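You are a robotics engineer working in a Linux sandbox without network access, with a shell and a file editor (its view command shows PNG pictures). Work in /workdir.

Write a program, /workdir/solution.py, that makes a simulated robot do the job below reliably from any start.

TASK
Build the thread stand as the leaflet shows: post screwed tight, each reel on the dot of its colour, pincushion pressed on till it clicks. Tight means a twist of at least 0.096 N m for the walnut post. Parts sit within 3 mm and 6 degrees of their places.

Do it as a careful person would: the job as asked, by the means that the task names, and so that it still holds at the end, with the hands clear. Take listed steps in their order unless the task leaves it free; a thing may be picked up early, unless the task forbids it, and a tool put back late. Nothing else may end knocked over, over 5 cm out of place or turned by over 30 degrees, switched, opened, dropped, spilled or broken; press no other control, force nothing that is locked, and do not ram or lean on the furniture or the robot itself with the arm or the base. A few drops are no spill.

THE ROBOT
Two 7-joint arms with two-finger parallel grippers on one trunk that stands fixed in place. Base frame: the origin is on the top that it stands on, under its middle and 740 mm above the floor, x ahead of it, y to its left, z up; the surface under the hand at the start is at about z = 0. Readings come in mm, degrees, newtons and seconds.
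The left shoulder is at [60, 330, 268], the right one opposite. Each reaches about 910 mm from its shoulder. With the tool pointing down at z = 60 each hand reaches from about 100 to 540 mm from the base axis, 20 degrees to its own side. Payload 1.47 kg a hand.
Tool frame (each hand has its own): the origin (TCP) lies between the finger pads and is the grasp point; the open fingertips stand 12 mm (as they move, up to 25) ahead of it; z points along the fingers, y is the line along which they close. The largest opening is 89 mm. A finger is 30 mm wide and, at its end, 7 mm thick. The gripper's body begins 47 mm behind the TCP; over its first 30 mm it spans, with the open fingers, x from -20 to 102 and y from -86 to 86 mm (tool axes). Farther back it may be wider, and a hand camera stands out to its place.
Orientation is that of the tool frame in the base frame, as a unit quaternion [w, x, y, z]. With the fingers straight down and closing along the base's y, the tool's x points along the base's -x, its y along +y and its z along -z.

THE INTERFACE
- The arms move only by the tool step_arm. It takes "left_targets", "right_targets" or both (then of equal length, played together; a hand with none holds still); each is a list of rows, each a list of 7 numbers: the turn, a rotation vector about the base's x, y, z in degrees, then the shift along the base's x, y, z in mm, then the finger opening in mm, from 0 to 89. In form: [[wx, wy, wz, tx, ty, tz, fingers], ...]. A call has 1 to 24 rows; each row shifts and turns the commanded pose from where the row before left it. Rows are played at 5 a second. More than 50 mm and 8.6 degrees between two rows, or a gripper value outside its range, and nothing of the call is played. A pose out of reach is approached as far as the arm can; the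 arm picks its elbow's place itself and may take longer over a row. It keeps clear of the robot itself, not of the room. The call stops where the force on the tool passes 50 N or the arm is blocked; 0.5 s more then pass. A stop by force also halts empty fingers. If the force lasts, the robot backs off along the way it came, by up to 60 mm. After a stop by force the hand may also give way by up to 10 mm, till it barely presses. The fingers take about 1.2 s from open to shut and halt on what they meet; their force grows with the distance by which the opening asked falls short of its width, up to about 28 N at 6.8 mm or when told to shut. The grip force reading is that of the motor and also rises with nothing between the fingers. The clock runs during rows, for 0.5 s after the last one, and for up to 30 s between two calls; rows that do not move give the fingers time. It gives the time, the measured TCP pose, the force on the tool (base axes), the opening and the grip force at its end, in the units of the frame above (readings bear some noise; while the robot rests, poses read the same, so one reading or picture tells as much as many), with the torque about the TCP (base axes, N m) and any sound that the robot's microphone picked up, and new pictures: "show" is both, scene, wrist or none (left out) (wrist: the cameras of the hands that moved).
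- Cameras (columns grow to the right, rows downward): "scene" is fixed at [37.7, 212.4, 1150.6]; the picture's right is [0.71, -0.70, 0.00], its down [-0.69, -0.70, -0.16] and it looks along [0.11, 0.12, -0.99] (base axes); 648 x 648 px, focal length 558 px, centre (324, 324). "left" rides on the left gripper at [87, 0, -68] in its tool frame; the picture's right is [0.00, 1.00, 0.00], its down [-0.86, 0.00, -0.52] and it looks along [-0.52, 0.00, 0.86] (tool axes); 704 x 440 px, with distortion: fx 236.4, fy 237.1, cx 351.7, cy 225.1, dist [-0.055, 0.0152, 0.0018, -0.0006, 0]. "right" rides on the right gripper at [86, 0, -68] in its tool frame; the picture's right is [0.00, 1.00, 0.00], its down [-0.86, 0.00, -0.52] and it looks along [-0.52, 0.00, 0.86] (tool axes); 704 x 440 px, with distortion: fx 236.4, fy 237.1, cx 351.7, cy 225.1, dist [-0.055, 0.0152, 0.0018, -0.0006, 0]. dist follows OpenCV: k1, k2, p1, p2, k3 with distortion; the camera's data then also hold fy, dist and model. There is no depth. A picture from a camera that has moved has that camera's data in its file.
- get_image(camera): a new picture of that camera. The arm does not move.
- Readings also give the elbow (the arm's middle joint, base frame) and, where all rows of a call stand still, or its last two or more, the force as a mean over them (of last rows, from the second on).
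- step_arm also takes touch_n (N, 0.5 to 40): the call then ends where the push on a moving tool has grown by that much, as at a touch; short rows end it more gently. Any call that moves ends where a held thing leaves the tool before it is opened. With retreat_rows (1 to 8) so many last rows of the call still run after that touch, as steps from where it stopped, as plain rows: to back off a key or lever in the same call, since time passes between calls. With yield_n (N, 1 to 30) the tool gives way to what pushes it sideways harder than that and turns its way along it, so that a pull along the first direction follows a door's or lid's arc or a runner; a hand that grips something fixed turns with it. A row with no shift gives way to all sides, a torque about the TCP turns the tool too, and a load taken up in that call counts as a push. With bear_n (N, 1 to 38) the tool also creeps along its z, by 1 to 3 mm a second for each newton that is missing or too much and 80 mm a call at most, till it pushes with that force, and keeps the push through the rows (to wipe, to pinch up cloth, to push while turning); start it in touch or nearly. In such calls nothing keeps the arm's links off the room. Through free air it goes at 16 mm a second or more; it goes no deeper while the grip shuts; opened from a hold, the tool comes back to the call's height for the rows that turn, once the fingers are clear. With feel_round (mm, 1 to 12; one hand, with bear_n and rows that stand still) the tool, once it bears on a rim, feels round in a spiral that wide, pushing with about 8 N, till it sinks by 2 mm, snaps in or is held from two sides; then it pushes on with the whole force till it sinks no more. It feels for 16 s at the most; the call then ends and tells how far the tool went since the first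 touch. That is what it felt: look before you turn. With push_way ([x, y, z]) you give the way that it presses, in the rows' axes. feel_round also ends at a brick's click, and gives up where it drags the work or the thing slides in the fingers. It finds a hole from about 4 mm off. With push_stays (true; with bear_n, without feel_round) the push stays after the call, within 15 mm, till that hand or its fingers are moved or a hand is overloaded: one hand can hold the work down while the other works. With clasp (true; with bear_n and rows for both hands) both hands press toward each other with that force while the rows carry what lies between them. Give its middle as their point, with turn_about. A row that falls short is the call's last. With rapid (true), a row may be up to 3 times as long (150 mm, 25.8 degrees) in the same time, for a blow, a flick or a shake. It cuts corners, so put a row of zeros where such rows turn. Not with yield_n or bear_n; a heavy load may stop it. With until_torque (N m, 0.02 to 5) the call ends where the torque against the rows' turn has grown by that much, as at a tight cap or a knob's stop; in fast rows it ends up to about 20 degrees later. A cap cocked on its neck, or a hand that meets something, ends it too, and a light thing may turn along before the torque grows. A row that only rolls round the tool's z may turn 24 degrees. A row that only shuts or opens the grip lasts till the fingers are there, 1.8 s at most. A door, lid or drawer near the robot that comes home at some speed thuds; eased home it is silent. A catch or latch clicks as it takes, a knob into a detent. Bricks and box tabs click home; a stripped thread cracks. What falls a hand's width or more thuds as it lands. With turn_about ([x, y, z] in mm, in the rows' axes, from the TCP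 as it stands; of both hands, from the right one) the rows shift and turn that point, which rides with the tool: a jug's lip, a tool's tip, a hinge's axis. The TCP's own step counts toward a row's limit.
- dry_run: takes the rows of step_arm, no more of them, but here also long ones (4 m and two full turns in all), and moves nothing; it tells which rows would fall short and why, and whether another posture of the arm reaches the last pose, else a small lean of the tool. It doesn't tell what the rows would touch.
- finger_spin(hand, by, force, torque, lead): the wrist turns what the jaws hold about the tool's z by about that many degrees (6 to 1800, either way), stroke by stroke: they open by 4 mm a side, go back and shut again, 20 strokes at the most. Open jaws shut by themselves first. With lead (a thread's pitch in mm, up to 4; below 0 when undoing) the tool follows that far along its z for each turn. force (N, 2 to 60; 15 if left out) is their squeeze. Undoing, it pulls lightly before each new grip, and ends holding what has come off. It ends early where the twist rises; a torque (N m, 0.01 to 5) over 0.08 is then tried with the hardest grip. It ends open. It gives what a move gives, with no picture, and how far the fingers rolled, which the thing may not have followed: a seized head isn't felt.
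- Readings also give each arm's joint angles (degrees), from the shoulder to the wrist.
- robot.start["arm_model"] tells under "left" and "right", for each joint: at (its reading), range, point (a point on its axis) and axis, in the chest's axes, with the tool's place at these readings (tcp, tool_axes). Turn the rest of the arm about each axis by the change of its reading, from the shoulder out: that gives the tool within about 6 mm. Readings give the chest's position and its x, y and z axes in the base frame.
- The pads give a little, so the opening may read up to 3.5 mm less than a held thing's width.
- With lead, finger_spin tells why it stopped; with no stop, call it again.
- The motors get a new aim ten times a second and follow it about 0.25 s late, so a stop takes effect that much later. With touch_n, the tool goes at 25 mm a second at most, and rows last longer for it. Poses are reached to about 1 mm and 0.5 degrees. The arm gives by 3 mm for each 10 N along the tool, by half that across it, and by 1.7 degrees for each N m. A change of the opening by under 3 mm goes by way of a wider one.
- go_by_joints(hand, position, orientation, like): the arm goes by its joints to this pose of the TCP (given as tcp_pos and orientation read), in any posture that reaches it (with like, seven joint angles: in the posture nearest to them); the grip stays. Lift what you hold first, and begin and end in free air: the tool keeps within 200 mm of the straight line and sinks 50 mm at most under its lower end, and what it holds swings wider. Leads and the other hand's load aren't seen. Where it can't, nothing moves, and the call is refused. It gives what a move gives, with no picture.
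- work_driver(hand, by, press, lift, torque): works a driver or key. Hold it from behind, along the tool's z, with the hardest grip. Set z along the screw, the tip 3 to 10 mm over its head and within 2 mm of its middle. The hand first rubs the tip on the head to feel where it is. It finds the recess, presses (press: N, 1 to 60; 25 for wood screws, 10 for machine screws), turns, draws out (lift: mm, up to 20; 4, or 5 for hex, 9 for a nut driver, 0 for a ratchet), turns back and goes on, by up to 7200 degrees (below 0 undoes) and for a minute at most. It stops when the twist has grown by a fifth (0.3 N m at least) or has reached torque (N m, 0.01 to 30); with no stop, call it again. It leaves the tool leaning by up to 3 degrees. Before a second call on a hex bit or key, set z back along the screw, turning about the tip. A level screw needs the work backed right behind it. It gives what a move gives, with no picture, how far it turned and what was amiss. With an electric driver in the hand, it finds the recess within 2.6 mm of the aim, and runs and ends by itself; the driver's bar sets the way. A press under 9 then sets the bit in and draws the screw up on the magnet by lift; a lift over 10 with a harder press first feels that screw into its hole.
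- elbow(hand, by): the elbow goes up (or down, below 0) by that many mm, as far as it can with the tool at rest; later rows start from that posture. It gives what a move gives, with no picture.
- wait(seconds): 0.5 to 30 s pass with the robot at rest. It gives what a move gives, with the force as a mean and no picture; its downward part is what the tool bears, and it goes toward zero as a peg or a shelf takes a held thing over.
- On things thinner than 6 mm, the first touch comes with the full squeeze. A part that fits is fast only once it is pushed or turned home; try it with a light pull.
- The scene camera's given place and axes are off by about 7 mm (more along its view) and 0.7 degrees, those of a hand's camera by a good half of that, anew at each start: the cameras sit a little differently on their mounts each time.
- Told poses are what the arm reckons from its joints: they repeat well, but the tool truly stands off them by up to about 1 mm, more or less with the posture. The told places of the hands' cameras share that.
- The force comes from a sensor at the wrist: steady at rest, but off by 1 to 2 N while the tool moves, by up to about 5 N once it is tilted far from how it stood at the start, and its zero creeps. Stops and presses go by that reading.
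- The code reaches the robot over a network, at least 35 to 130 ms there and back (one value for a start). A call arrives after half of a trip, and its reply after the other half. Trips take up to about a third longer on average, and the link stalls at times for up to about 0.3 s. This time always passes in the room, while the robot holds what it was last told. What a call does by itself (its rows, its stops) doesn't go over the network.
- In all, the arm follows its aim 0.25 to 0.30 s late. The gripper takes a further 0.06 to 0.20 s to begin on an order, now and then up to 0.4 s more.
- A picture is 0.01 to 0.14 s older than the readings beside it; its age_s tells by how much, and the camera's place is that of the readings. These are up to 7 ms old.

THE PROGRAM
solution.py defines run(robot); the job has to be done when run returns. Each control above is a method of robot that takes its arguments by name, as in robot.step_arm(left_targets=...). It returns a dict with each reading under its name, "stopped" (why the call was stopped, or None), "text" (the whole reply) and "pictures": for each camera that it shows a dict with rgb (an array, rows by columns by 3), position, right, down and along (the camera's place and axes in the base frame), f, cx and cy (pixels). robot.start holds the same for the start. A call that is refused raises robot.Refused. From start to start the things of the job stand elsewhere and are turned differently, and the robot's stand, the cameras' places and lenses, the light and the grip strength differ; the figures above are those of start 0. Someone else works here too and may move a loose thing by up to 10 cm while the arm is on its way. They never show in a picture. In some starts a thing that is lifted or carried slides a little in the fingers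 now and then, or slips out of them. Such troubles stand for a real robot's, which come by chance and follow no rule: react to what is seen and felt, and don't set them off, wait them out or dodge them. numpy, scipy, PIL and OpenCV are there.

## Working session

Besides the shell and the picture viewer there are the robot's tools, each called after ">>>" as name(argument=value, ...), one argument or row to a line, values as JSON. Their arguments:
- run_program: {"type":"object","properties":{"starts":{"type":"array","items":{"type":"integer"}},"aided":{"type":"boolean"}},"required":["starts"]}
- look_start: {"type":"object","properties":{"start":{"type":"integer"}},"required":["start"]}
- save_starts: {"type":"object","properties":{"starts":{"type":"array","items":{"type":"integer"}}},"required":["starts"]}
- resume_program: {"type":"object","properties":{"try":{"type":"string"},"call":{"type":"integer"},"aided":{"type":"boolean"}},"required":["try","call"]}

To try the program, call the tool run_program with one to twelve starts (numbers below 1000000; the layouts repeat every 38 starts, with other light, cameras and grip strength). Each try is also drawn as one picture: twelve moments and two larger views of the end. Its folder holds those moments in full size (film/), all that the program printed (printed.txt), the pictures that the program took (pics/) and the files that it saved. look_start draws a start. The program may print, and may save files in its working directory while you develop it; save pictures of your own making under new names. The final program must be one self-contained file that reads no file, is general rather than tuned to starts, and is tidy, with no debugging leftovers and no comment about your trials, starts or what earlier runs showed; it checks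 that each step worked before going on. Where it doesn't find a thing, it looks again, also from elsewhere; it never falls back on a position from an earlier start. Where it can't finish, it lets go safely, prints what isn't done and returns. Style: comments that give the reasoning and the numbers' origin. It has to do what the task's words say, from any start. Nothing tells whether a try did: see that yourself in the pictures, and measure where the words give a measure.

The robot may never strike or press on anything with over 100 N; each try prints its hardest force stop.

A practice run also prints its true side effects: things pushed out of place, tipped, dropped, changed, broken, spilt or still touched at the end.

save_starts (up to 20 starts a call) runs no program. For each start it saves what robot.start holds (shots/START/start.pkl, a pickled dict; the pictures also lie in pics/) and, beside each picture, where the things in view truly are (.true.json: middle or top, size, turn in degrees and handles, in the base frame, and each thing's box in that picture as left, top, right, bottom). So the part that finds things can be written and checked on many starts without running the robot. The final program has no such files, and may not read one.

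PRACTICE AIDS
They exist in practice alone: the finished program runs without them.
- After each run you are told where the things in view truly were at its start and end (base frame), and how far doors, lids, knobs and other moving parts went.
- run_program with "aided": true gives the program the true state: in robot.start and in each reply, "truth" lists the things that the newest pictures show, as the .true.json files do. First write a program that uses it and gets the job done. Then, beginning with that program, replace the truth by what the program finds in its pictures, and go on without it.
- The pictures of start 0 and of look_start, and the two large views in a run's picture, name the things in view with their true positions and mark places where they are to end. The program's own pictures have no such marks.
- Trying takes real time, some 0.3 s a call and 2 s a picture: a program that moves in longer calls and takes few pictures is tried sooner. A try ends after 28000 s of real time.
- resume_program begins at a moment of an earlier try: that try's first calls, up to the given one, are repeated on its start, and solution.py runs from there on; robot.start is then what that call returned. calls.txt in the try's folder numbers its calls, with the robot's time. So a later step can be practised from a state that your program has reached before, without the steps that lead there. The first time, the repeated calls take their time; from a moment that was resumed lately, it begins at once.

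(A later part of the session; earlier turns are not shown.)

```bash
cd /workdir; cat src/e_bench.py
```

```text
# ---------------------------------------------------------------- the bench and the ways over it

# width: between the pads. hold: the stretch of the axis that the pads may take. pinch: the height
# aimed at, which the fingertips pass by `depth`. ledge: what the fingers must stay above.
# lying: the axis' lean when it has fallen over. steady: a lean from which it surely falls upright,
# half of the angle at which its middle would pass the edge of its base.
# wobble: how many degrees it may lean towards a pad, as they only touch it on a narrow rim.
# slack: how far it can slip down and still be caught; the post is, by its spigot.
Kind = namedtuple("Kind", "shape width hold pinch depth ledge lying steady wobble slack", defaults=(0.1, 0))
KINDS = {"foot": Kind(FOOT, 7, (23, 33), 29, 5, BOSS_TOP, None, 0),
         "post": Kind(POST, 23, (60, 75), 73.5, 12, 0, 90, 7, wobble=2.5, slack=40),
         "reel": Kind(REEL, 32, (4, 42), 32, 12, 0, 90, 18),
         "tier": Kind(TIER, 24, (8, 25), 18, 8, TIER_TOP, None, 18),
         "thimble": Kind(THIMBLE, 17, (4, 19), 13, 8, 0, 98, 21),
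         "pincushion": Kind(CUSHION, 44, (22, 36), 29, 11, 0, 70, 11)}
BOARD_TOP = 8.0
THREAD_START = 27.0     # the post's underside when it rests on the stud, four turns short of the boss
HIGH = 330.0            # the leaflet, the tallest thing on the table, stands 265 mm high
FINGER_ROOM = 16.0      # how much wider than a part the fingers stand when they come and go
CORNERED_ROOMS = (9, 17, 24, 31)    # the same, where a part has rolled against something and is taken anyhow
# The camera meets the table at a tilt of -30 degrees, the wrist at 63. With the hand turned
# sideways the wrist stays higher, and the gripper's body sets the limit.
TILTS = (0, -10, 10, -18, 18, -28, 28, 40, 50, 60)
MID_TILT, FLATTEST = 20, 74
# An idle arm is swung out to its own side, with the hump of its shoulder away from the middle,
# and stretched so far that its upper arm does not lean back over the table. Till the clutter is
# charted, it stays near straight ahead, where the hump keeps behind and between the columns.
PARK_ANGLES, FIRST_PARK_ANGLE, PARK_RADIUS = {"left": 125, "right": 90}, 15, 500
INWARD = 75     # how far a raised arm can swing to the other side; the mast stands at 100 degrees
# Let go this far above its seat, a reel still has 19 mm of its peg to guide it down, and the hand
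# stays above the post.
EARLY = 30.0


class Part:
    """A part, and its place in the stand: at `place` in the frame of `base`, on a pin that stands `pin` higher."""

    def __init__(self, kind, base=None, place=None, pin=None, colour=None):
        self.kind, self.base, self.place, self.pin, self.colour = kind, base, place, pin, colour
        self.name = f"{colour} {kind}" if colour else kind
        self.form = KINDS[kind]
        self.shape = self.form.shape
        self.pose = None        # None while it is not known where it is
        self.last_seen = None   # where to begin looking for it then
        self.surveys = 0        # how often the whole table has been searched for it
        self.room = FINGER_ROOM
        self.handled = False    # once it has been lifted, it may have fallen anywhere
        self.staged = False     # whether it has been put on a handy spot
        self.tint = np.zeros(4)     # how strongly a reel has shown each of the threads' colours
        self.fast = False       # whether it was heard to click, or has withstood a pull
        self.fitted = base is None

    @property
    def middle(self):
        return self.shape.middle(self.pose)

    @property
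    def lean(self):
        return angle_between(self.pose.axis, UP)

    @property
    def opening(self):
        return self.form.width + self.room

    @property
    def cornered(self):
        return self.room != FINGER_ROOM

    @property
    def seat(self):
        base = self.base.pose if self.base.fitted else self.base.seat
        return Pose(base.outward(self.place), base.R)

    @property
    def seated(self):
        """The task allows 3 mm and 6 degrees. Nothing can sink below its seat but the post, along its
        thread. The pincushion's lobes blur its place and hide its lean, but its click vouches for both."""
        off = self.middle - self.shape.middle(self.seat)
        if self.kind == "pincushion":
            return self.fast and np.linalg.norm(off) < 7
        spin = wrap(bearing(self.pose.R[:, 0]) - bearing(self.seat.R[:, 0]), 180) if self.kind == "tier" else 0
        return np.hypot(*off[:2]) < 3 and -9 < off[2] < 4 and max(self.lean, abs(spin)) < 5

    def lose(self, near):
        self.pose, self.last_seen, self.fitted, self.staged = None, near, False, False

    def girth(self, grasp, width):
        """How thick it is between the pads when it is held so."""
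        core = self.shape.skin[np.hypot(*self.shape.skin[:, :2].T) < self.form.width / 2 + 2]
        x, y, z = grasp.outward(core).T
        return 2 * np.abs(y[(np.abs(x) < 16) & (z < fingertip(width) + 1) & (z > fingertip(width) - 40)]).max(initial=0)

    def grasps(self):
        """Tool poses that hold the part, each with a cost. The fingers close square to its axis,
        unless it is cornered."""
        form, pose = self.form, self.pose
        if self.lean < 25:
            frames = [(swing(UP, pose.axis) @ tool_axes(azimuth, tilt), abs(tilt) / 25)
                      for azimuth in range(0, 360, 15) for tilt in TILTS]
            pinches = [form.pinch, form.pinch + 4]
        else:
            azimuths = range(0, 360, 15) if self.lean > 165 or self.cornered else bearing(pose.axis) + np.array([0, 180])
            frames = [(tool_axes(azimuth, tilt), 0) for azimuth in azimuths for tilt in TILTS]
            pinches = np.mean(form.hold) + np.array([0, 3, -3, 6])
        tip = fingertip(form.width)
        floor = max(self.shape.bottom(pose), 0) + form.ledge + 2.5
        stretch = pose.outward(np.arange(*form.hold)[:, None] * UP)
        for (axes, cost), (rank, pinch) in itertools.product(frames, enumerate(pinches)):
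            tool = Pose(pose.outward(pinch * UP) + (form.depth - tip) * axes[:, 2], axes)
            tool = tool.raised(max(0, floor - tool.p[2] - tip * axes[2, 2] + 15 * abs(axes[2, 0])))
            x, _, z = tool.inward(stretch).T
            covered = np.sum((np.abs(x) < 14) & (z < tip - 1) & (z > tip - 32))
            if self.cornered and self.girth(tool.inverse().carrying(pose), form.width) > self.opening - 6:
                continue
            if covered >= 4 and hand_bottom(tool, form.width) > floor - form.ledge - 1:
                yield cost + 0.3 * rank + 4 / covered, tool

    def held_by(self, tool):
        """Its pose in the tool's frame. A reel's ends are alike, so the handier one counts as its top."""
        grasp = tool.inverse().carrying(self.pose)
        if self.kind == "reel" and grasp.axis @ tool_axes(0, MID_TILT)[2] < 0:
            return grasp.turned(turn(180 * grasp.R[:, 0]), self.shape.middle(grasp))
        return grasp

    def mountings(self, grasp):
        """Tool poses that have the part, held so, in its seat or above it on its pin, each with a cost."""
        seat, tilt = self.seat, np.degrees(np.arctan2(grasp.axis[0], -grasp.axis[2]))
        if abs(grasp.axis[1]) > 0.2:
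            return []
        if self.kind == "tier":
            # At a steeper tilt the tier would hide the stand from the camera.
            return [(0, seat.turned(turn(spin * UP), seat.p).carrying(grasp.inverse())) for spin in (0, 180) if tilt < 15]
        frames = [tool_axes(azimuth, round(tilt)) for azimuth in range(0, 360, 10) if -32 < tilt < 65]
        frames = [swing(axes @ grasp.axis, UP) @ axes for axes in frames]
        seated = [(0, Pose(seat.p - axes @ grasp.p, axes)) for axes in frames]
        return seated + [(1.2, tool.raised(EARLY)) for _, tool in seated if self.kind == "reel"]

    def settings(self, grasp, spot):
        """Tool poses that stand the part, held so, on the table, each with a cost. A part that is
        upside down is laid on its side, since the hand can't turn it farther at one go; so is one
        that is held askew."""
        upright = MID_TILT + wrap(np.degrees(np.arctan2(grasp.axis[0], -grasp.axis[2])) - MID_TILT)
        tilts = {round(np.clip(upright, min(TILTS), most)) for most in (max(TILTS), FLATTEST)}
        choices = []
        for tilt in tilts if abs(grasp.axis[1]) < 0.2 else [0]:
            lean = angle_between(tool_axes(0, tilt) @ grasp.axis, UP)
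            if lean <= self.form.steady:
                cost = 2 * lean / self.form.steady
            elif self.lean > 140 and abs(lean - self.form.lying) < 25:
                cost = abs(lean - self.form.lying) / 10
            else:
                cost = 12
            ends = [self.shape.resting(spot, 0, tool_axes(azimuth, tilt) @ grasp.R) for azimuth in range(0, 360, 20)]
            tools = [end.carrying(grasp.inverse()) for end in ends]
            # Where the fingers would meet the table first, the part has to fall the rest of the way.
            fall = max(0, 1.5 - min(hand_bottom(tools[0], opening) for opening in (self.form.width, self.opening)))
            choices += [(cost + fall / 2, tool.raised(fall)) for tool in tools]
        return choices


def box_gap(boxes, points):
    """The least distance between any of the boxes and any of the points."""
    lowest, highest = boxes[:, 0].min(axis=0), boxes[:, 1].max(axis=0)
    points = points[((points > lowest - 40) & (points < highest + 40)).all(axis=1), None]
    outside = np.maximum(boxes[:, 0] - points, points - boxes[:, 1]).clip(0)
    return float(np.sqrt((outside ** 2).sum(axis=2).min(initial=40 ** 2)))


def arm_gap(arm, tool, boxes, points):
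    """How near the hand, the wrist and the forearm (about 45 mm in radius) come to the points."""
    wrist, elbow, _ = arm.posture(tool)
    gap = box_gap(boxes, tool.inward(points))
    if wrist[2] > points[:, 2].max(initial=0) + 90:
        return gap
    return min(gap, cdist(wrist + np.linspace(0, 0.6, 4)[:, None] * (elbow - wrist), points).min(initial=99) - 45)


def hover(tool):
    """Where the hand stops on its way to a pose, to look: the fingers are then out of the line of sight."""
    return tool.shifted(40 * UP - 60 * tool.axis)


class Bench:
    """What is known to stand on the table, and how the arms can move among it."""

    def __init__(self, robot):
        self.robot = robot
        self.arms = [Arm(robot, side) for side in ("left", "right")]
        self.foot = foot = Part("foot")
        self.post = Part("post", foot, THREAD_START * UP, STUD_TOP - THREAD_START)
        shoulder = BOSS_TOP + SHOULDER
        self.tier = tier = Part("tier", foot, shoulder * UP, SPIGOT_TOP - SHOULDER)
        self.cushion = Part("pincushion", tier, TIER.height * UP, SPIGOT_TOP - SHOULDER - TIER.height)
        # In the leaflet's order.
        self.parts = [foot, self.post,
                      *[Part("reel", foot, PEGS[colour] + FOOT_TOP * UP, PEG_TOP - FOOT_TOP, colour) for colour in DOTS],
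                      tier, *[Part("thimble", tier, stub + TIER_TOP * UP, STUB_TOP - TIER_TOP) for stub in STUBS],
                      self.cushion]
        self.top = self.bare = self.boards = self.clutter = np.zeros((0, 3))
        self.pillars = np.vstack([pillar.skin(14) for pillar in self.arms[0].pillars])
        self.snags = []     # poses on the way to which the hand met something that was not seen
        self.swings = dict.fromkeys(self.arms, FIRST_PARK_ANGLE)    # how far out each arm may swing

    def standing(self, without=None):
        """The parts that are known to be on the table or on the stand."""
        skip = [without] + [arm.load for arm in self.arms]
        return [part for part in self.parts if part.pose and part not in skip]

    def things(self, without=None):
        return np.vstack([part.pose.outward(part.shape.skin) for part in self.standing(without)] + [self.boards])

    def hindrance(self, arm, tool, opening, things, wanted=12.0):
        """A cost for a pose: 0 when the arm is at ease and `wanted` mm clear of everything, infinite
        when it would touch something. Clutter is only roughly known, so it never rules a pose out."""
        cost = max(arm.strain(tool), arm.strain(hover(tool)))
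        if cost == np.inf or hand_bottom(tool, opening) < 1 or arm.posture(tool)[0][2] < 56:
            return np.inf
        boxes = hand_boxes(opening)
        near, own = arm_gap(arm, tool, boxes, things), box_gap(boxes, tool.inward(self.pillars))
        if min(near, own) < 1.5:
            return np.inf
        cost += 3 * sum(spread(snag.p, tool.p) < 25 and abs(snag.R[:, 1] @ tool.R[:, 1]) > 0.9 for snag in self.snags)
        return (cost + 3 * max(0, 1 - near / wanted) ** 2 + 3 * max(0, 1 - own / 30)
                + 6 * max(0, 1 - arm_gap(arm, tool, boxes, self.clutter) / 40))

    def ranked(self, arm, part, choices, things):
        """The (cost, tool pose) choices that are free of obstacles, best first."""
        costed = [(cost + self.hindrance(arm, tool, part.opening, things), tool) for cost, tool in choices]
        return sorted([choice for choice in costed if choice[0] < np.inf], key=lambda choice: choice[0])

    def mountings(self, arm, part, grasp):
        return self.ranked(arm, part, part.mountings(grasp), self.things(part))

    def spots(self, part):
        """Places on the bare table, ahead of the columns and well away from everything, from which an
        arm that can mount the part takes it with ease; the nearer ones first."""
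        grasp = tool_pose((part.form.pinch + 12) * UP, 0).inverse()
        spins = range(0, 180, 30) if part.kind == "tier" else [0]
        costs = [min([cost for spin in spins for cost, _ in self.mountings(arm, part, Pose(grasp.p, turn(spin * UP) @ grasp.R))],
                     default=np.inf) for arm in self.arms]
        builders = [arm for arm, cost in zip(self.arms, costs) if cost <= min(costs) + 1]
        grid = table_grid(20).reshape(-1, 3)
        radii = np.array([np.linalg.norm((grid - arm.shoulder)[:, :2], axis=1) for arm in builders])
        grid = grid[((radii > 270) & (radii < 570)).any(axis=0) & (grid[:, 0] > 130)]
        bare, reach = cKDTree(self.bare), part.shape.radius + 25
        for angle in range(0, 360, 45):
            grid = grid[bare.query(grid + reach * heading(angle))[0] < 4]
        others = np.vstack([self.things(part), self.pillars, self.clutter])
        room = cKDTree(others[:, :2]).query(grid[:, :2])[0] - part.shape.radius
        order = np.argsort(np.linalg.norm(grid - part.middle, axis=1) + 6 * (75 - room).clip(0))
        return scattered(grid[order][room[order] > 25], 75)[:20]

    def settings(self, arm, part, grasp, spots):
        """Poses that set the held part down on one of the first spots that this arm can serve."""
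        def sequel(tool):
            """A part that is left lying must lie so that the hand can stand it up next."""
            end = tool.carrying(grasp)
            if angle_between(end.axis, UP) < 40:
                return 0
            pick = tool_pose([*part.shape.middle(end)[:2], 32], round(bearing(end.axis)), -18)
            return min(self.hindrance(arm, pick, part.opening, things), 9)

        things, found = self.things(part), []
        for spot in spots:
            choices = part.settings(grasp, spot)
            ranked = self.ranked(arm, part, [(cost + sequel(tool), tool) for cost, tool in choices], things)
            found += [(cost + spread(spot, part.middle) / 400, tool) for cost, tool in ranked[:2]]
            if sum(cost < min(choice[0] for choice in choices) + 2 for cost, _ in found) >= 6:
                break
        return sorted(found, key=lambda choice: choice[0])

    def transfers(self, arm, part, puts_for):
        """(cost, pick, put) for the ways in which this arm can take the part and put it somewhere,
        best first. puts_for(grasp) gives the ranked puts; grasps that differ only by a turn about the
        part's axis share them."""
        known, found = {}, []
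        for cost, pick in self.ranked(arm, part, part.grasps(), self.things(part)):
            if len(found) > 200 and cost > min(option[0] for option in found) + 2 or len(known) > 60:
                break
            grasp = part.held_by(pick)
            key = tuple(np.r_[grasp.p, 30 * (grasp.R.ravel() if part.kind == "tier" else grasp.axis)].round())
            if key not in known:
                known[key] = puts_for(grasp)
            found += [(cost + more, pick, put) for more, put in known[key]]
        return sorted(found, key=lambda option: option[0])

    def route(self, arm, start, goal):
        """Up, round and down again, no higher than hand and load need to pass over everything:
        so a part that slips out has not far to fall."""
        things = np.vstack([self.things(), self.clutter])
        boxes, slack, least = hand_boxes(round(arm.opening)), 0, max(start.p[2], goal.p[2])
        if arm.load:
            skin = arm.grasp.outward(arm.load.shape.skin)
            boxes = np.vstack([boxes, [[skin.min(axis=0), skin.max(axis=0)]]])
            slack = arm.load.form.slack
            least = min(start.p[2] + slack, goal.p[2])
        wanted = max(5, min(25, *(arm_gap(arm, pose, boxes, things) - 2 for pose in (start, goal))))

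        def height(pose):
            for z in np.arange(least, max(least, HIGH + 60) + 1, 25)[::-1]:
                sunk = pose.raised(z - slack - pose.p[2])
                if arm_gap(arm, sunk, boxes, things) < wanted or lowest_corner(sunk, boxes) < 15:
                    return min(z + 25, max(least, HIGH + 60))
            return least

        stages = [start] + arm.arc(start, goal)
        heights = ndimage.maximum_filter1d([height(pose) for pose in stages], 3)
        heights[[0, -1]] = np.maximum(heights[[0, -1]], [start.p[2], goal.p[2]])
        # One climb and one descent, each by 40 mm a stage at most.
        steps = np.arange(len(stages))
        heights = (heights - 40 * np.abs(steps - steps[:, None])).max(axis=1)
        heights = np.minimum(np.maximum.accumulate(heights), np.maximum.accumulate(heights[::-1])[::-1])
        return through([start] + [pose.raised(z - pose.p[2]) for pose, z in zip(stages, heights)] + [goal]) or [goal]

    def reaches(self, arm, tool):
        """Whether the robot, which knows its own body best, can come down to this pose."""
        return arm.manages(self.route(arm, arm.told, hover(tool)) + between(hover(tool), tool))

    def travel(self, arm, goal):
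        """Goes to the pose if the robot finds the way free, and tells whether it did."""
        way = self.route(arm, arm.told, goal)
        if not arm.manages(way):
            return False
        arm.trail += way
        if not arm.play(way):
            raise Setback(f"the {arm.side} arm stopped on its way: {arm.stopped or 'it fell short'}")
        return True

    @staticmethod
    def ways_up(arm):
        """Ways to where the hand can swing freely: straight up and out, or first some way back as it came."""
        for back, lift in itertools.product(range(0, len(arm.trail) + 5, 5), (HIGH, 120, 60, 0)):
            corners = [pose.raised(np.clip(HIGH - pose.p[2], 0, lift)) for pose in [arm.told] + arm.trail[::-1][:back]]
            here = arm.bearing(corners[-1].p)
            roll = np.clip(wrap(corners[-1].azimuth - here), -140, 140)
            ready = tool_pose(arm.around(np.clip(arm.radius(corners[-1].p), 330, 480), here, HIGH), here + roll)
            if arm.outward * here > -INWARD - 15:
                yield through([arm.told] + corners) + arm.arc(corners[-1], ready)

    def rise(self, arm, angle=None, radius=None):
        """Takes the hand up to where it can swing freely, then round to this bearing, and the arm
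        into its plain posture."""
        way = next(filter(arm.manages, self.ways_up(arm)), None)
        if way:
            arm.play(way)
        else:
            arm.line(arm.told.raised(max(HIGH - arm.told.p[2], 0)))
            here = arm.outward * max(arm.outward * arm.bearing(arm.told.p), -INWARD)
            if not any(arm.straighten(tool_pose(arm.around(400, here, z), here)) for z in (HIGH, HIGH + 100)):
                raise Setback(f"the {arm.side} arm finds no way up")
        arm.trail = []
        if angle is not None:
            angle = arm.outward * max(arm.outward * angle, -INWARD)
            goal = tool_pose(arm.around(radius or arm.radius(arm.told.p), angle, HIGH), angle)
            if arm.drifted(8) and not arm.manages(arm.arc(arm.told, goal)):
                arm.straighten(arm.told)
            arm.play(arm.arc(arm.told, goal))
        if arm.drifted(8):
            arm.straighten(arm.told)

    def widen_swings(self):
        """The hump stands out by 130 mm to an arm's right, and is 50 mm in radius."""
        for arm in self.arms:
            for angle in range(FIRST_PARK_ANGLE, PARK_ANGLES[arm.side] + 1, 5):
                if cdist([arm.around(130, arm.outward * angle - 90, 240)], self.clutter).min(initial=99) < 65:
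                    break
                self.swings[arm] = angle

    def parked(self, arm):
        return np.linalg.norm(arm.pose.p - arm.around(PARK_RADIUS, arm.outward * self.swings[arm], HIGH)) < 20

    def park(self, arm):
        if not self.parked(arm):
            self.rise(arm, arm.outward * self.swings[arm], PARK_RADIUS)

    def use(self, arm, point):
        """Gets the other arm out of the way, and this one ready to work at the point."""
        for other in self.arms:
            if other is not arm:
                self.park(other)
        angle = arm.bearing(point)
        if arm.drifted(30) or abs(angle - arm.bearing(arm.told.p)) > 60:
            self.rise(arm, arm.outward * min(arm.outward * angle, self.swings[arm]))
```

```bash
cd /workdir; cat src/f_sight.py
```

```text
# ---------------------------------------------------------------- finding things

def table_grid(step, middle=(425, 0), reach=(575, 850)):
    """Points on the table; by default all that the hands can reach."""
    x, y = (np.arange(c - r, c + r + 0.1, step) for c, r in zip(middle, np.broadcast_to(reach, 2)))
    return np.stack(np.meshgrid(x, y, [0.0], indexing="ij"), axis=-1)[:, :, 0]


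def blend(views, points, image_of):
    """The mean of what the views show at these points, and its weight. A view counts by the number
    of pixels that it has for a patch of the table there."""
    total, weights = 0, 0
    for view in views:
        way = (view.camera.p - points) / 400
        weight = view.shows(points) * way[..., 2].clip(0) / np.linalg.norm(way, axis=-1) ** 3
        total = total + sample(image_of(view), view.project(points)) * weight[..., None]
        weights = weights + weight
    return total / np.maximum(weights, 1e-6)[..., None], weights


def peaks(scores, least, apart):
    """Indices of the local maxima, best first."""
    found = np.argwhere((scores == ndimage.maximum_filter(scores, 2 * apart + 1)) & (scores > least))
    return [tuple(at) for at in found[np.argsort(-scores[tuple(found.T)])]]


def settle(views, shape, pose, spreads, reaches=(4, 2.5, 1.5, 1.5), axes=np.eye(3)):
    """Fits a pose to the edges. `spreads` tell how far it may shift along the axes and turn about them."""
    def moved(x):
        return pose.turned(turn(axes @ x[3:]), shape.middle(pose)).shifted(axes @ x[:3])

    x, support = fit(views, shape, lambda x, view: view.camera.inverse().carrying(moved(x)), spreads, reaches)
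    return moved(x), support


def nearest_views(views, point, count):
    return sorted([view for view in views if view.shows(point[None])[0]],
                  key=lambda view: np.linalg.norm(view.camera.p - point))[:count]


def find_foot(views):
    """The foot is where a blue dot faces a yellow one, and a red dot a green one."""
    step = 5
    grid = table_grid(step)
    tones, _ = blend(views, grid + FOOT_TOP * UP, lambda view: view.tones)
    _, redness, blueness = np.moveaxis(cv2.GaussianBlur(tones, (0, 0), 8 / step), -1, 0)
    yaws, scores = range(0, 360, 10), []
    for yaw in yaws:
        def at(plane, colour):
            return np.roll(plane, -np.round(PEG_CIRCLE * heading(yaw + DOTS[colour])[:2] / step).astype(int), (0, 1))
        scores.append(np.min([at(blueness, "blue") - at(blueness, "yellow"), at(redness, "red") - at(redness, "green"),
                              2 * (at(blueness, "blue") - at(blueness, "red")),
                              2 * (at(redness, "yellow") - at(redness, "green"))], axis=0))
    for cell in peaks(np.max(scores, axis=0), 0.15, 8)[:4]:
        guess = Pose(grid[cell], turn(yaws[np.argmax([score[cell] for score in scores])] * UP))
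        for view in nearest_views(views, guess.p + FOOT_TOP * UP, 3):
            pose, support = settle([view], FOOT, guess, [10, 10, 6, 0.01, 0.01, 6], (8, 5, 3, 2, 1.5))
            if support > 0.5:
                return Pose(pose.p * [1, 1, 0], pose.R)
    return None


def calibrate(arm, views, foot):
    """Finds how the arm's camera really sits from pictures of the foot: as the hand turns and
    sinks, an error of the mount would make the foot seem to wander."""
    def unpack(x):
        return Pose(x[:3], turn(x[3:6])), Pose(foot.p + [*x[6:8], 0], turn(x[8] * UP) @ foot.R)

    def seen_by(x, view):
        lens, pose = unpack(x)
        return view.given.carrying(lens).inverse().carrying(pose)

    x, support = fit(views, FOOT, seen_by, [6, 6, 6, 1, 1, 1, 8, 8, 3], (14, 10, 7, 5, 3, 2, 1.5, 1.5))
    arm.lens, foot = unpack(x)
    return foot, support


def opened(mask, size):
    return cv2.morphologyEx(mask.astype(np.uint8), cv2.MORPH_OPEN, np.ones((size, size))) > 0


def russet(tones):
    """Shade and sheen only make the table's wood more or less yellow, which moves its tone along
    one line. This is the distance from that line towards red: 0.07 to 0.2 on the boards."""
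    return tones[..., 1] + 0.55 * tones[..., 2]


def chart(views, anchor):
    """Points on the table top where parts may lie, on its bare stretches, on the boards, and in the
    clutter. The anchor is the place of something round that is known to stand on the table."""
    step = 4
    grid = table_grid(step)
    mosaic, weight = blend(views, grid + BOARD_TOP / 2 * UP, lambda view: np.dstack([view.tones, view.texture]))
    hue = russet(cv2.GaussianBlur(mosaic, (0, 0), 0.7))
    # Print and cloth are full of edges, and paler than wood.
    _, _, paleness, edges, _ = np.moveaxis(cv2.GaussianBlur(mosaic, (0, 0), 4), -1, 0)
    distance = np.linalg.norm(grid - anchor, axis=-1)
    busy = (edges + paleness.clip(0) > 0.25) & (distance > 1.2 * FOOT.radius)
    # The floor is as red as the boards, so the table is outlined first: the wood that joins on to the anchor.
    patches, _ = ndimage.label(opened((np.abs(hue) < 0.06) & (weight > 0) & ~busy & (distance > FOOT.radius), 9))
    bare = np.isin(patches, patches[distance < 2.5 * FOOT.radius]) & (patches > 0)
    corners = cv2.boxPoints(cv2.minAreaRect(cv2.findNonZero(bare.astype(np.uint8))))
    top = cv2.fillConvexPoly(np.zeros(bare.shape, np.uint8), corners.round().astype(np.int32), 1) > 0
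    # Clutter is what is busy over far more than the tier's area. Any of it may be as tall as the leaflet.
    # From afar, the robot's own white arms would be taken for clutter.
    blots, _ = ndimage.label(opened(busy & top & (weight > 0.4), 22))
    cluttered = (np.bincount(blots.ravel())[blots] * step ** 2 > 8 * TIER.radius ** 2) & (blots > 0)
    board = opened((hue >= 0.06) & top & ~cluttered & (distance > FOOT.radius), 9)
    clutter = grid[::6, ::6][cluttered[::6, ::6]][:, None] + np.linspace(20, 265, 8)[:, None] * UP
    open_top = ndimage.binary_dilation(top, iterations=5) & ~ndimage.binary_dilation(cluttered, iterations=3)
    return grid[open_top], grid[bare], grid[board] + BOARD_TOP * UP, clutter.reshape(-1, 3)


def resting_axes(kind):
    """The ways in which a part of this kind can come to rest."""
    form = KINDS[kind]
    if kind == "tier":
        return [turn(yaw * UP) for yaw in range(0, 180, 15)]
    full_turn = 180 if kind == "reel" else 360
    fallen = [turn(form.lying * heading(azimuth)) for azimuth in range(0, full_turn, 10 if kind == "post" else 20)]
    return [np.eye(3)] + fallen + ([turn([180, 0, 0])] if kind in ("thimble", "pincushion") else [])


def agreement(views, shape, pose, shifts, step):
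    """For each shift of the pose, how well the edges in the views run along its outline (-1 to 1)."""
    total, count = np.zeros(len(shifts)), 0
    for view in views:
        middle = shape.middle(pose)
        scale = view.focal[0] / np.linalg.norm(view.camera.p - middle)
        level = int(np.clip(np.log2(step * scale / 0.9), 0, 3))
        spacing = max(1.5 * 2 ** level, scale * (shape.radius + shape.height / 2) / 9)
        _, pixels, normals = view.trace(shape, view.camera.inverse().carrying(pose), spacing)
        if len(pixels) >= 10:
            places = pixels + (view.project(middle + shifts) - view.project(middle))[:, None]
            ways = np.c_[normals[:, 0] ** 2 - normals[:, 1] ** 2, 2 * normals[:, 0] * normals[:, 1]]
            total += (sample(view.grain(level), places / 2 ** level) * ways).sum(axis=2).mean(axis=1)
            count += 1
    return total / max(count, 1)


def paint(views, shape, pose, lowest, highest):
    """The tones that the views show on this band of the shape."""
    band = shape.skin[(shape.skin[:, 2] >= lowest) & (shape.skin[:, 2] <= highest)]
    tones = [np.zeros((0, 3))]
    for view in views:
        points = pose.outward(band[~shape.covers(band, pose.inward(view.camera.p))])
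        tones.append(sample(view.tones, view.project(points[view.shows(points)])))
    return np.vstack(tones)


# What tells each thread's colour, as weights of redness and blueness. Shade only moves a tone
# along the wood's line (see russet), so red and green are judged across that line.
THREADS = {"green": (-1, -0.45), "blue": (0, 0.5), "red": (1, 0.45), "yellow": (0, -0.5)}


def thread_tint(views, pose):
    """How strongly a reel shows each colour. Blur mixes the flanges' wood into the thread, so
    only the more vivid third of what is seen counts."""
    tints = paint(views, REEL, pose, 8, 34)[:, 1:] @ np.array(list(THREADS.values())).T
    third = len(tints) // 3 + 1
    return tints[np.argsort(-tints.max(axis=1))[:third]].sum(axis=0) / third


def looks_right(views, kind, pose):
    """Walnut is dark where it has no sheen, the cushion is red, and steel is bluer than any wood."""
    tones = paint(views, KINDS[kind].shape, pose, {"pincushion": 20, "post": 15}.get(kind, 0), SHOULDER)
    if len(tones) < 5:
        return False
    redness = np.median(tones[:, 1])
    return {"post": np.percentile(tones[:, 0], 25) < -0.4 and redness > 0.03, "pincushion": redness > 0.13,
            "thimble": np.percentile(tones[:, 2], 90) > 0.05}.get(kind, True)


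def polish(views, shape, pose):
    """The best pose near this one, and how well the edges agree with it. A slight lean is mostly
    feigned by shade and sheen, so it only counts if it fits clearly better than none."""
    def rated(pose, bonus=0.0):
        score = agreement(views, shape, pose, np.zeros((1, 3)), 1)[0]
        return score + bonus, score, pose

    pose, _ = settle(views, shape, pose, [3, 3, 1.5, 3, 3, 6])
    lean, fits = angle_between(pose.axis, UP), [rated(pose)]
    if lean < 15:
        pose = pose.turned(swing(pose.axis, UP), shape.middle(pose))
        pose, _ = settle(views, shape, pose, [2, 2, 1.5, 0.01, 0.01, 6], (2, 1.5))
        fits.append(rated(pose, 1 if lean < 3.5 else 0.08))
    return max(fits, key=lambda one: one[0])[1:]


def sight(views, kind, around, levels, reach):
    """The likeliest way in which a part of this kind rests near the point, as (agreement, pose)."""
    shape, step = KINDS[kind].shape, 3
    shifts = table_grid(step, (0, 0), reach).reshape(-1, 3)
    guesses = []
    for level, axes in itertools.product(levels, resting_axes(kind)):
        pose = shape.resting(around, level, axes)
        scores = agreement(views, shape, pose, shifts, step)
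        guesses.append((scores.max(), pose.shifted(shifts[scores.argmax()])))
    guesses.sort(key=lambda guess: -guess[0])
    upright = [guess for guess in guesses[2:] if guess[1].axis[2] > 0.9]
    polished = [polish(views, shape, pose) for score, pose in guesses[:2] + upright[:1]
                if score > 0.22 and looks_right(views, kind, pose)]
    return max(polished, key=lambda found: found[0], default=(0.0, None))
```

```bash
cd /workdir; cat src/g_lookout.py
```

```text
# ---------------------------------------------------------------- keeping track of the parts

# The least agreement that counts as a sighting from afar. The bigger kinds come first, since a
# small shape also fits on pieces of a big one.
FROM_AFAR = {"tier": 0.5, "pincushion": 0.52, "post": 0.38, "reel": 0.33, "thimble": 0.3}
FROM_NEAR = 0.42
SURVEY_OFFSETS = (15, 0, -12, 8, -6)    # degrees by which one survey's stops differ from another's


def viewpoints(arm, point):
    """For each of several sides, poses from which the arm's camera sees the point. The later ones
    stay farther back, in case the other arm is in the way."""
    radius, angle = arm.radius(point), arm.bearing(point)
    if radius > 680:
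        return [[tool_pose(arm.around(min(radius - 80, 700) - back, angle + aside, 220), angle, 40) for back in (0, 100)]
                for aside in (-9, 0, 9)]
    return [[tool_pose(arm.around(np.clip(radius - back, 240, 600), angle, z), angle + roll, round(back * heading(roll)[0] / 5))
             for back in (0, 60, 120, 180)]
            for z, roll in ((260, -110), (165, -55), (260, 0), (165, 55), (260, 110))]


class Lookout(Bench):
    """Keeps what is known about the bench up to date, by the hands' cameras."""

    def __init__(self, robot):
        super().__init__(robot)
        self.foot_found = None  # where the foot first stood
        self.mistakes = []      # (kind, point) of the sightings that a close look did not bear out

    def look(self, arm):
        return View(self.robot.get_image(camera=arm.side)["pictures"][arm.side], arm)

    def heed(self, views, but=None):
        """Tells the views which things may hide the one that is looked for."""
        for view in views:
            view.covering = [(part.shape, part.pose) for part in self.standing(but)]
            if view.arm.load not in (None, but):
                view.covering.append((view.arm.load.shape, view.tool.carrying(view.arm.grasp)))

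    def views_from(self, arm, stations):
        """A view for each station, from the first of its poses that can be reached."""
        arm.opening = WIDE_OPEN
        things, boxes = np.vstack([self.things(), self.clutter]), hand_boxes(WIDE_OPEN)
        return [self.look(arm) for poses in stations
                if any(arm_gap(arm, pose, boxes, things) > 20 and self.travel(arm, pose) for pose in poses)]

    def views_round(self, point):
        arm = min(self.arms, key=lambda arm: abs(arm.radius(point) - 380))
        self.use(arm, point)
        views = self.views_from(arm, viewpoints(arm, point))
        if not views:
            raise Setback(f"the {arm.side} arm finds no place to look from")
        return views

    def survey(self, offset, least=-INWARD):
        """Each arm sweeps from the middle to its own side, looking down and ahead by turns."""
        views = []
        for arm in self.arms:
            stops = zip(np.arange(-INWARD, 106, 30) + offset, itertools.cycle([(380, 0), (480, 40)]))
            poses = [tool_pose(arm.around(radius, arm.outward * angle, HIGH), arm.outward * angle, tilt)
                     for angle, (radius, tilt) in stops if least <= angle - offset <= self.swings[arm]]
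            if poses:
                self.use(arm, poses[0].p)
                views += self.views_from(arm, [[pose] for pose in poses])
        return views

    def get_bearings(self, offset):
        """Finds the foot, the true mounting of the cameras, the table and the parts."""
        for arm in self.arms:
            self.rise(arm)
        views, reached = self.survey(offset), min(self.swings.values())
        foot = find_foot(views)
        self.top, self.bare, self.boards, self.clutter = chart(views, foot.p if foot else np.zeros(3))
        self.widen_swings()
        note("swings", *self.swings.values(), foot and foot.p)  #DEV
        views += self.survey(offset, reached + 1)
        foot = find_foot(views)
        if foot is None:
            raise Setback("the foot is not to be seen")
        for arm in reversed(self.arms):
            self.use(arm, foot.p)
            near = self.views_from(arm, viewpoints(arm, foot.p))
            # Views from right above can't tell a turn of the camera from one of the foot; those of the survey can.
            aside = nearest_views([view for view in views if view.arm is arm], foot.p, 3)
            foot, _ = calibrate(arm, near, foot)
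            foot, support = calibrate(arm, near + aside, foot)
            note("cal", arm.side, len(near), support, foot.p, arm.lens.p, rotvec(arm.lens.R))  #DEV
            if support < 0.4:
                raise Setback(f"the {arm.side} camera's pictures of the foot do not agree")
            views += near
        self.foot.pose, self.foot_found = foot, foot.p
        self.top, self.bare, self.boards, self.clutter = chart(views, foot.p)
        self.search(views, FROM_AFAR)
        self.name_reels()

    def levels(self, point, kind, on_stand):
        """The heights of what a part near this point may rest on."""
        levels = [0.0]
        if (np.linalg.norm((self.boards - point)[:, :2], axis=1) < 60).any():
            levels.append(BOARD_TOP)
        for part, top in ((self.foot, FOOT_TOP), (self.tier, TIER_TOP)):
            if on_stand and part.fitted and part.kind != kind and spread(part.pose.p, point) < part.shape.radius + 15:
                levels.append(part.pose.p[2] + top)
        return levels

    def vacant(self, kind, pose):
        """Whether a sighting is clear of the known parts and of the robot."""
        shape = KINDS[kind].shape
        middle = shape.middle(pose)
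        core = 0.6 * pose.outward(shape.skin) + 0.4 * middle
        return (all(part.shape.contains(part.pose.inward(core)).mean() < 0.06 for part in self.standing())
                and cdist([middle[:2]], self.pillars[:, :2]).min() > 20)

    def search(self, views, least, around=None, reach=132):
        """Looks in the views for the parts whose places are not known; with `around`, only within
        reach of that point, by default so far as someone may have moved them."""
        grid = table_grid(4) if around is None else table_grid(4, around[:2], reach)
        texture, _ = blend(views, grid + 22 * UP, lambda view: view.texture)
        busy = cv2.GaussianBlur(texture[..., 1], (0, 0), 1.5) * (cKDTree(self.top).query(grid)[0] < 4)
        # Parts that stand close together make a ridge rather than two peaks.
        seeds = scattered([grid[cell] for cell in peaks(busy, 0.22, 4) + peaks(busy, 0.3, 0)], 24)
        for kind in least:
            missing = [part for part in self.parts if part.kind == kind and part.pose is None]
            self.heed(views)
            # In a single view, pegs and reels can pass for a thimble.
            on_stand, found = len(views) > 1 and any(part.handled for part in missing), []
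            for seed in seeds if missing else []:
                if not on_stand and any(spread(seed, part.middle) < part.shape.radius for part in self.standing()):
                    continue
                near, shape = nearest_views(views, seed + 20 * UP, 3), KINDS[kind].shape
                score, pose = sight(near, kind, seed, self.levels(seed, kind, on_stand), 45 if kind == "tier" else 27)
                if pose is None:
                    continue
                # A scrap of outline fits by chance more easily than a whole one.
                score -= 0.4 * np.mean([view.behind_things(pose.outward(shape.skin)).mean() for view in near])
                score -= 0.12 * sum(other == kind and spread(shape.middle(pose), point) < 15 for other, point in self.mistakes)
                if score > least[kind]:
                    tint = thread_tint(near, pose) if kind == "reel" else np.zeros(4)
                    # Most parts stand, and only thread has a strong colour.
                    found.append((score + 0.06 * (pose.axis[2] > 0.9) + min(tint.max(), 0.2), pose, tint))
            self.dbg = sorted([(round(m, 2), KINDS[kind].shape.middle(p).round(), round(angle_between(p.axis, UP))) for m, p, _ in found if self.vacant(kind, p)], key=lambda q: -q[0])  #DEV
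            for merit, pose, tint in sorted(found, key=lambda one: -one[0]):
                if missing and self.vacant(kind, pose):
                    part = missing.pop(0)
                    part.pose, part.tint = pose, tint
                    note("found", part.name, merit, part.middle, part.lean, 100 * tint)  #DEV

    def name_reels(self):
        """Shares the colours out among the loose reels; side by side they are told apart even in deep shade."""
        reels = [part for part in self.standing() + [part for part in self.parts if part.pose is None]
                 if part.colour and not part.fitted]
        columns = [list(THREADS).index(reel.colour) for reel in reels]
        order = max(itertools.permutations(reels), key=lambda order: sum(
            other.tint[column] + 0.005 * (other is reel) for reel, other, column in zip(reels, order, columns)))
        for reel, known in zip(reels, [(other.pose, other.last_seen, other.tint) for other in order]):
            reel.pose, reel.last_seen, reel.tint = known

    def find(self, part):
        """Looks for a part on its pin and round where it last was, then all over the table, from new
        places and with less doubt each time."""
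        around, part.last_seen = part.last_seen, None
        if around is not None:
            views, seat = self.views_round(around), part.seat.p
            if spread(around, seat) < 130:
                self.measure_stand(views, part)
                self.heed(views)
                score, pose = sight(views, part.kind, part.seat.p, [seat[2], seat[2] + part.pin], 3)
                note("on pin", part.name, score, pose and pose.p - part.seat.p)  #DEV
                if score > FROM_NEAR:
                    part.pose = pose
                    return
            self.search(views, dict.fromkeys(FROM_AFAR, FROM_NEAR), around, 220)
            self.name_reels()
        while part.pose is None:
            if part.surveys == len(SURVEY_OFFSETS):
                raise Impasse(f"the {part.name} is not to be seen")
            self.search(self.survey(SURVEY_OFFSETS[part.surveys]),
                        {kind: least - 0.025 * part.surveys for kind, least in FROM_AFAR.items()})
            self.name_reels()
            part.surveys += 1

    def examine(self, views, part):
        """Measures a part in close views. If the latest does not show it there, it is looked for anew."""
        self.heed(views, part)
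        middle, (score, pose) = part.middle, polish(views, part.shape, part.pose)
        # One view can hardly tell a part on a board from a bigger one beyond it, so the pose
        # known so far stands unless another is clearly better.
        other = sight(views, part.kind, middle, self.levels(middle, part.kind, part.handled), 18)
        score, pose = max((max(score, 0) + 0.07, pose), other, key=lambda one: one[0])
        latest = agreement(views[-1:], part.shape, pose, np.zeros((1, 3)), 1)[0]
        note("examine", part.name, score, latest, part.shape.middle(pose), angle_between(pose.axis, UP))  #DEV
        if min(score, latest + 0.07) < FROM_NEAR:
            self.mistakes.append((part.kind, middle))
            part.lose(middle)
            self.search(views[-1:], {part.kind: FROM_NEAR}, middle)
            self.name_reels()
            raise Setback(f"the {part.name} is not where it was seen")
        part.pose = pose
        if part.colour:
            part.tint = (part.tint + thread_tint(views, pose)) / 2
            note("tint", 100 * part.tint)  #DEV
            self.name_reels()
            if part.pose is not pose:
                raise Setback(f"what seemed to be the {part.name} has another colour")

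    def mind_neighbours(self, view, part):
        """Someone may have moved another part into the hand's way."""
        for other in self.standing(part):
            if not other.fitted and spread(other.middle, part.middle) < 190 and view.shows(other.pose.outward(other.shape.skin)).all():
                self.heed([view], other)
                score, _ = polish([view], other.shape, other.pose)
                note("neighbour", other.name, score)  #DEV
                if score < FROM_AFAR[other.kind]:
                    middle, pose, other.pose = other.middle, other.pose, None
                    self.search([view], {other.kind: FROM_NEAR}, middle)
                    other.pose = other.pose or pose

    def measure_grasp(self, view):
        """Fits the held part, which may have slid down or swung between the pads; tells whether it is seen."""
        arm, tool = view.arm, view.tool
        part, wobble = arm.load, arm.load.form.wobble
        self.heed([view], part)
        start, across = tool.carrying(arm.grasp), tool.R[:, 1]
        axes = np.column_stack([np.cross(across, start.axis), across, start.axis])

        def fitted(guess, spreads, reaches):
            pose, support = settle([view], part.shape, guess, spreads, reaches, axes)
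            grasp = tool.inverse().carrying(pose)
            return support * (arm.width > 3 and abs(part.girth(grasp, arm.width) - arm.width) < 5), grasp

        # The pincushion is too round to show a swing, and is held at its centre of weight.
        pitches, play = ((0,), 0.05) if part is self.cushion else ((0, -12, 12, -24, 24), 2)
        support, grasp = fitted(start, [1.5, 0.5 + wobble / 3, 1, wobble, 0.05, 5], (4, 2.5, 1.5, 1.5))
        first = support  #DEV
        guesses = [(0, 0)] if support > 0.55 else itertools.product(np.arange(0, 20 + part.form.slack, 6), pitches)
        # Seen end on, a swing hardly shows and edges behind the part may feign one, so a change
        # is only believed if it fits clearly better.
        merit = support + 0.1
        for slide, pitch in guesses:
            guess = start.shifted(-slide * UP).turned(turn(pitch * across), tool.outward(15 * UP))
            other = fitted(guess, [2, 0.5 + wobble / 3, 2, wobble, play, 5], (6, 4, 2.5, 1.5, 1.5))
            if other[0] - abs(pitch) / 400 > merit:
                (support, grasp), merit = other, other[0] - abs(pitch) / 400
        pose = tool.carrying(grasp)  #DEV
        note("grasp", part.name, first, support, arm.width, (part.shape.middle(pose) - part.shape.middle(start)) @ axes, rotvec(pose.R @ start.R.T) @ axes)  #DEV
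        if support > 0.3:
            arm.grasp = grasp
        return support > 0.3

    def measure_stand(self, views, part):
        """Fits what the part goes on, and sets the whole stand's place by the top of the part's pin.
        If it is not where it was, it is looked for as far as someone may have moved it."""
        base, spreads, reaches = part.base, [4, 4, 1.2, 0.3, 0.3, 3], (8, 5, 3, 2, 1.5, 1.5)
        self.heed(views, base)
        seen, support = settle(views, base.shape, base.pose, spreads, reaches)
        note("stand", base.name, support, seen.p - base.pose.p, rotvec(seen.R @ base.pose.R.T))  #DEV
        if support < 0.5:
            shifts = table_grid(3, (0, 0), 27).reshape(-1, 3)
            guesses = [base.pose.turned(turn(yaw * UP), base.pose.p).shifted(seed)
                       for seed in table_grid(50, (0, 0), 100).reshape(-1, 3) for yaw in range(-40, 41, 10)]
            scores = np.array([agreement(views, base.shape, guess, shifts, 3) for guess in guesses])
            fits = [settle(views, base.shape, guesses[k].shifted(shifts[scores[k].argmax()]), spreads, reaches)
                    for k in np.argsort(-scores.max(axis=1))[:8]]
            seen, support = max([(seen, support)] + fits, key=lambda one: one[1])
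            note("stand anew", base.name, support, seen.p - base.pose.p, rotvec(seen.R @ base.pose.R.T))  #DEV
        if support < 0.42:
            raise Setback(f"the {base.name} is not where it was")
        yaw = turn((bearing(seen.R[:, 0]) - bearing(base.pose.R[:, 0])) * UP)
        was, now = (pose.outward(part.place + part.pin * UP) for pose in (base.pose, seen))
        for other in self.parts:
            if other.fitted:
                other.pose = other.pose.turned(yaw, was).shifted((now - was) * [1, 1, 0])

    def check_seat(self, views, part):
        """Makes sure that the part is seen in its seat."""
        self.measure_stand(views, part)
        self.heed(views, part)
        score, part.pose = polish(views, part.shape, part.seat)
        note("sits", part.name, score, part.middle - part.shape.middle(part.seat), rotvec(part.pose.R @ part.seat.R.T))  #DEV
        if score < 0.35 or not part.seated or not looks_right(views, part.kind, part.pose):
            part.lose(part.seat.p)
            raise Setback(f"the {part.name} is not seen in its seat")
```

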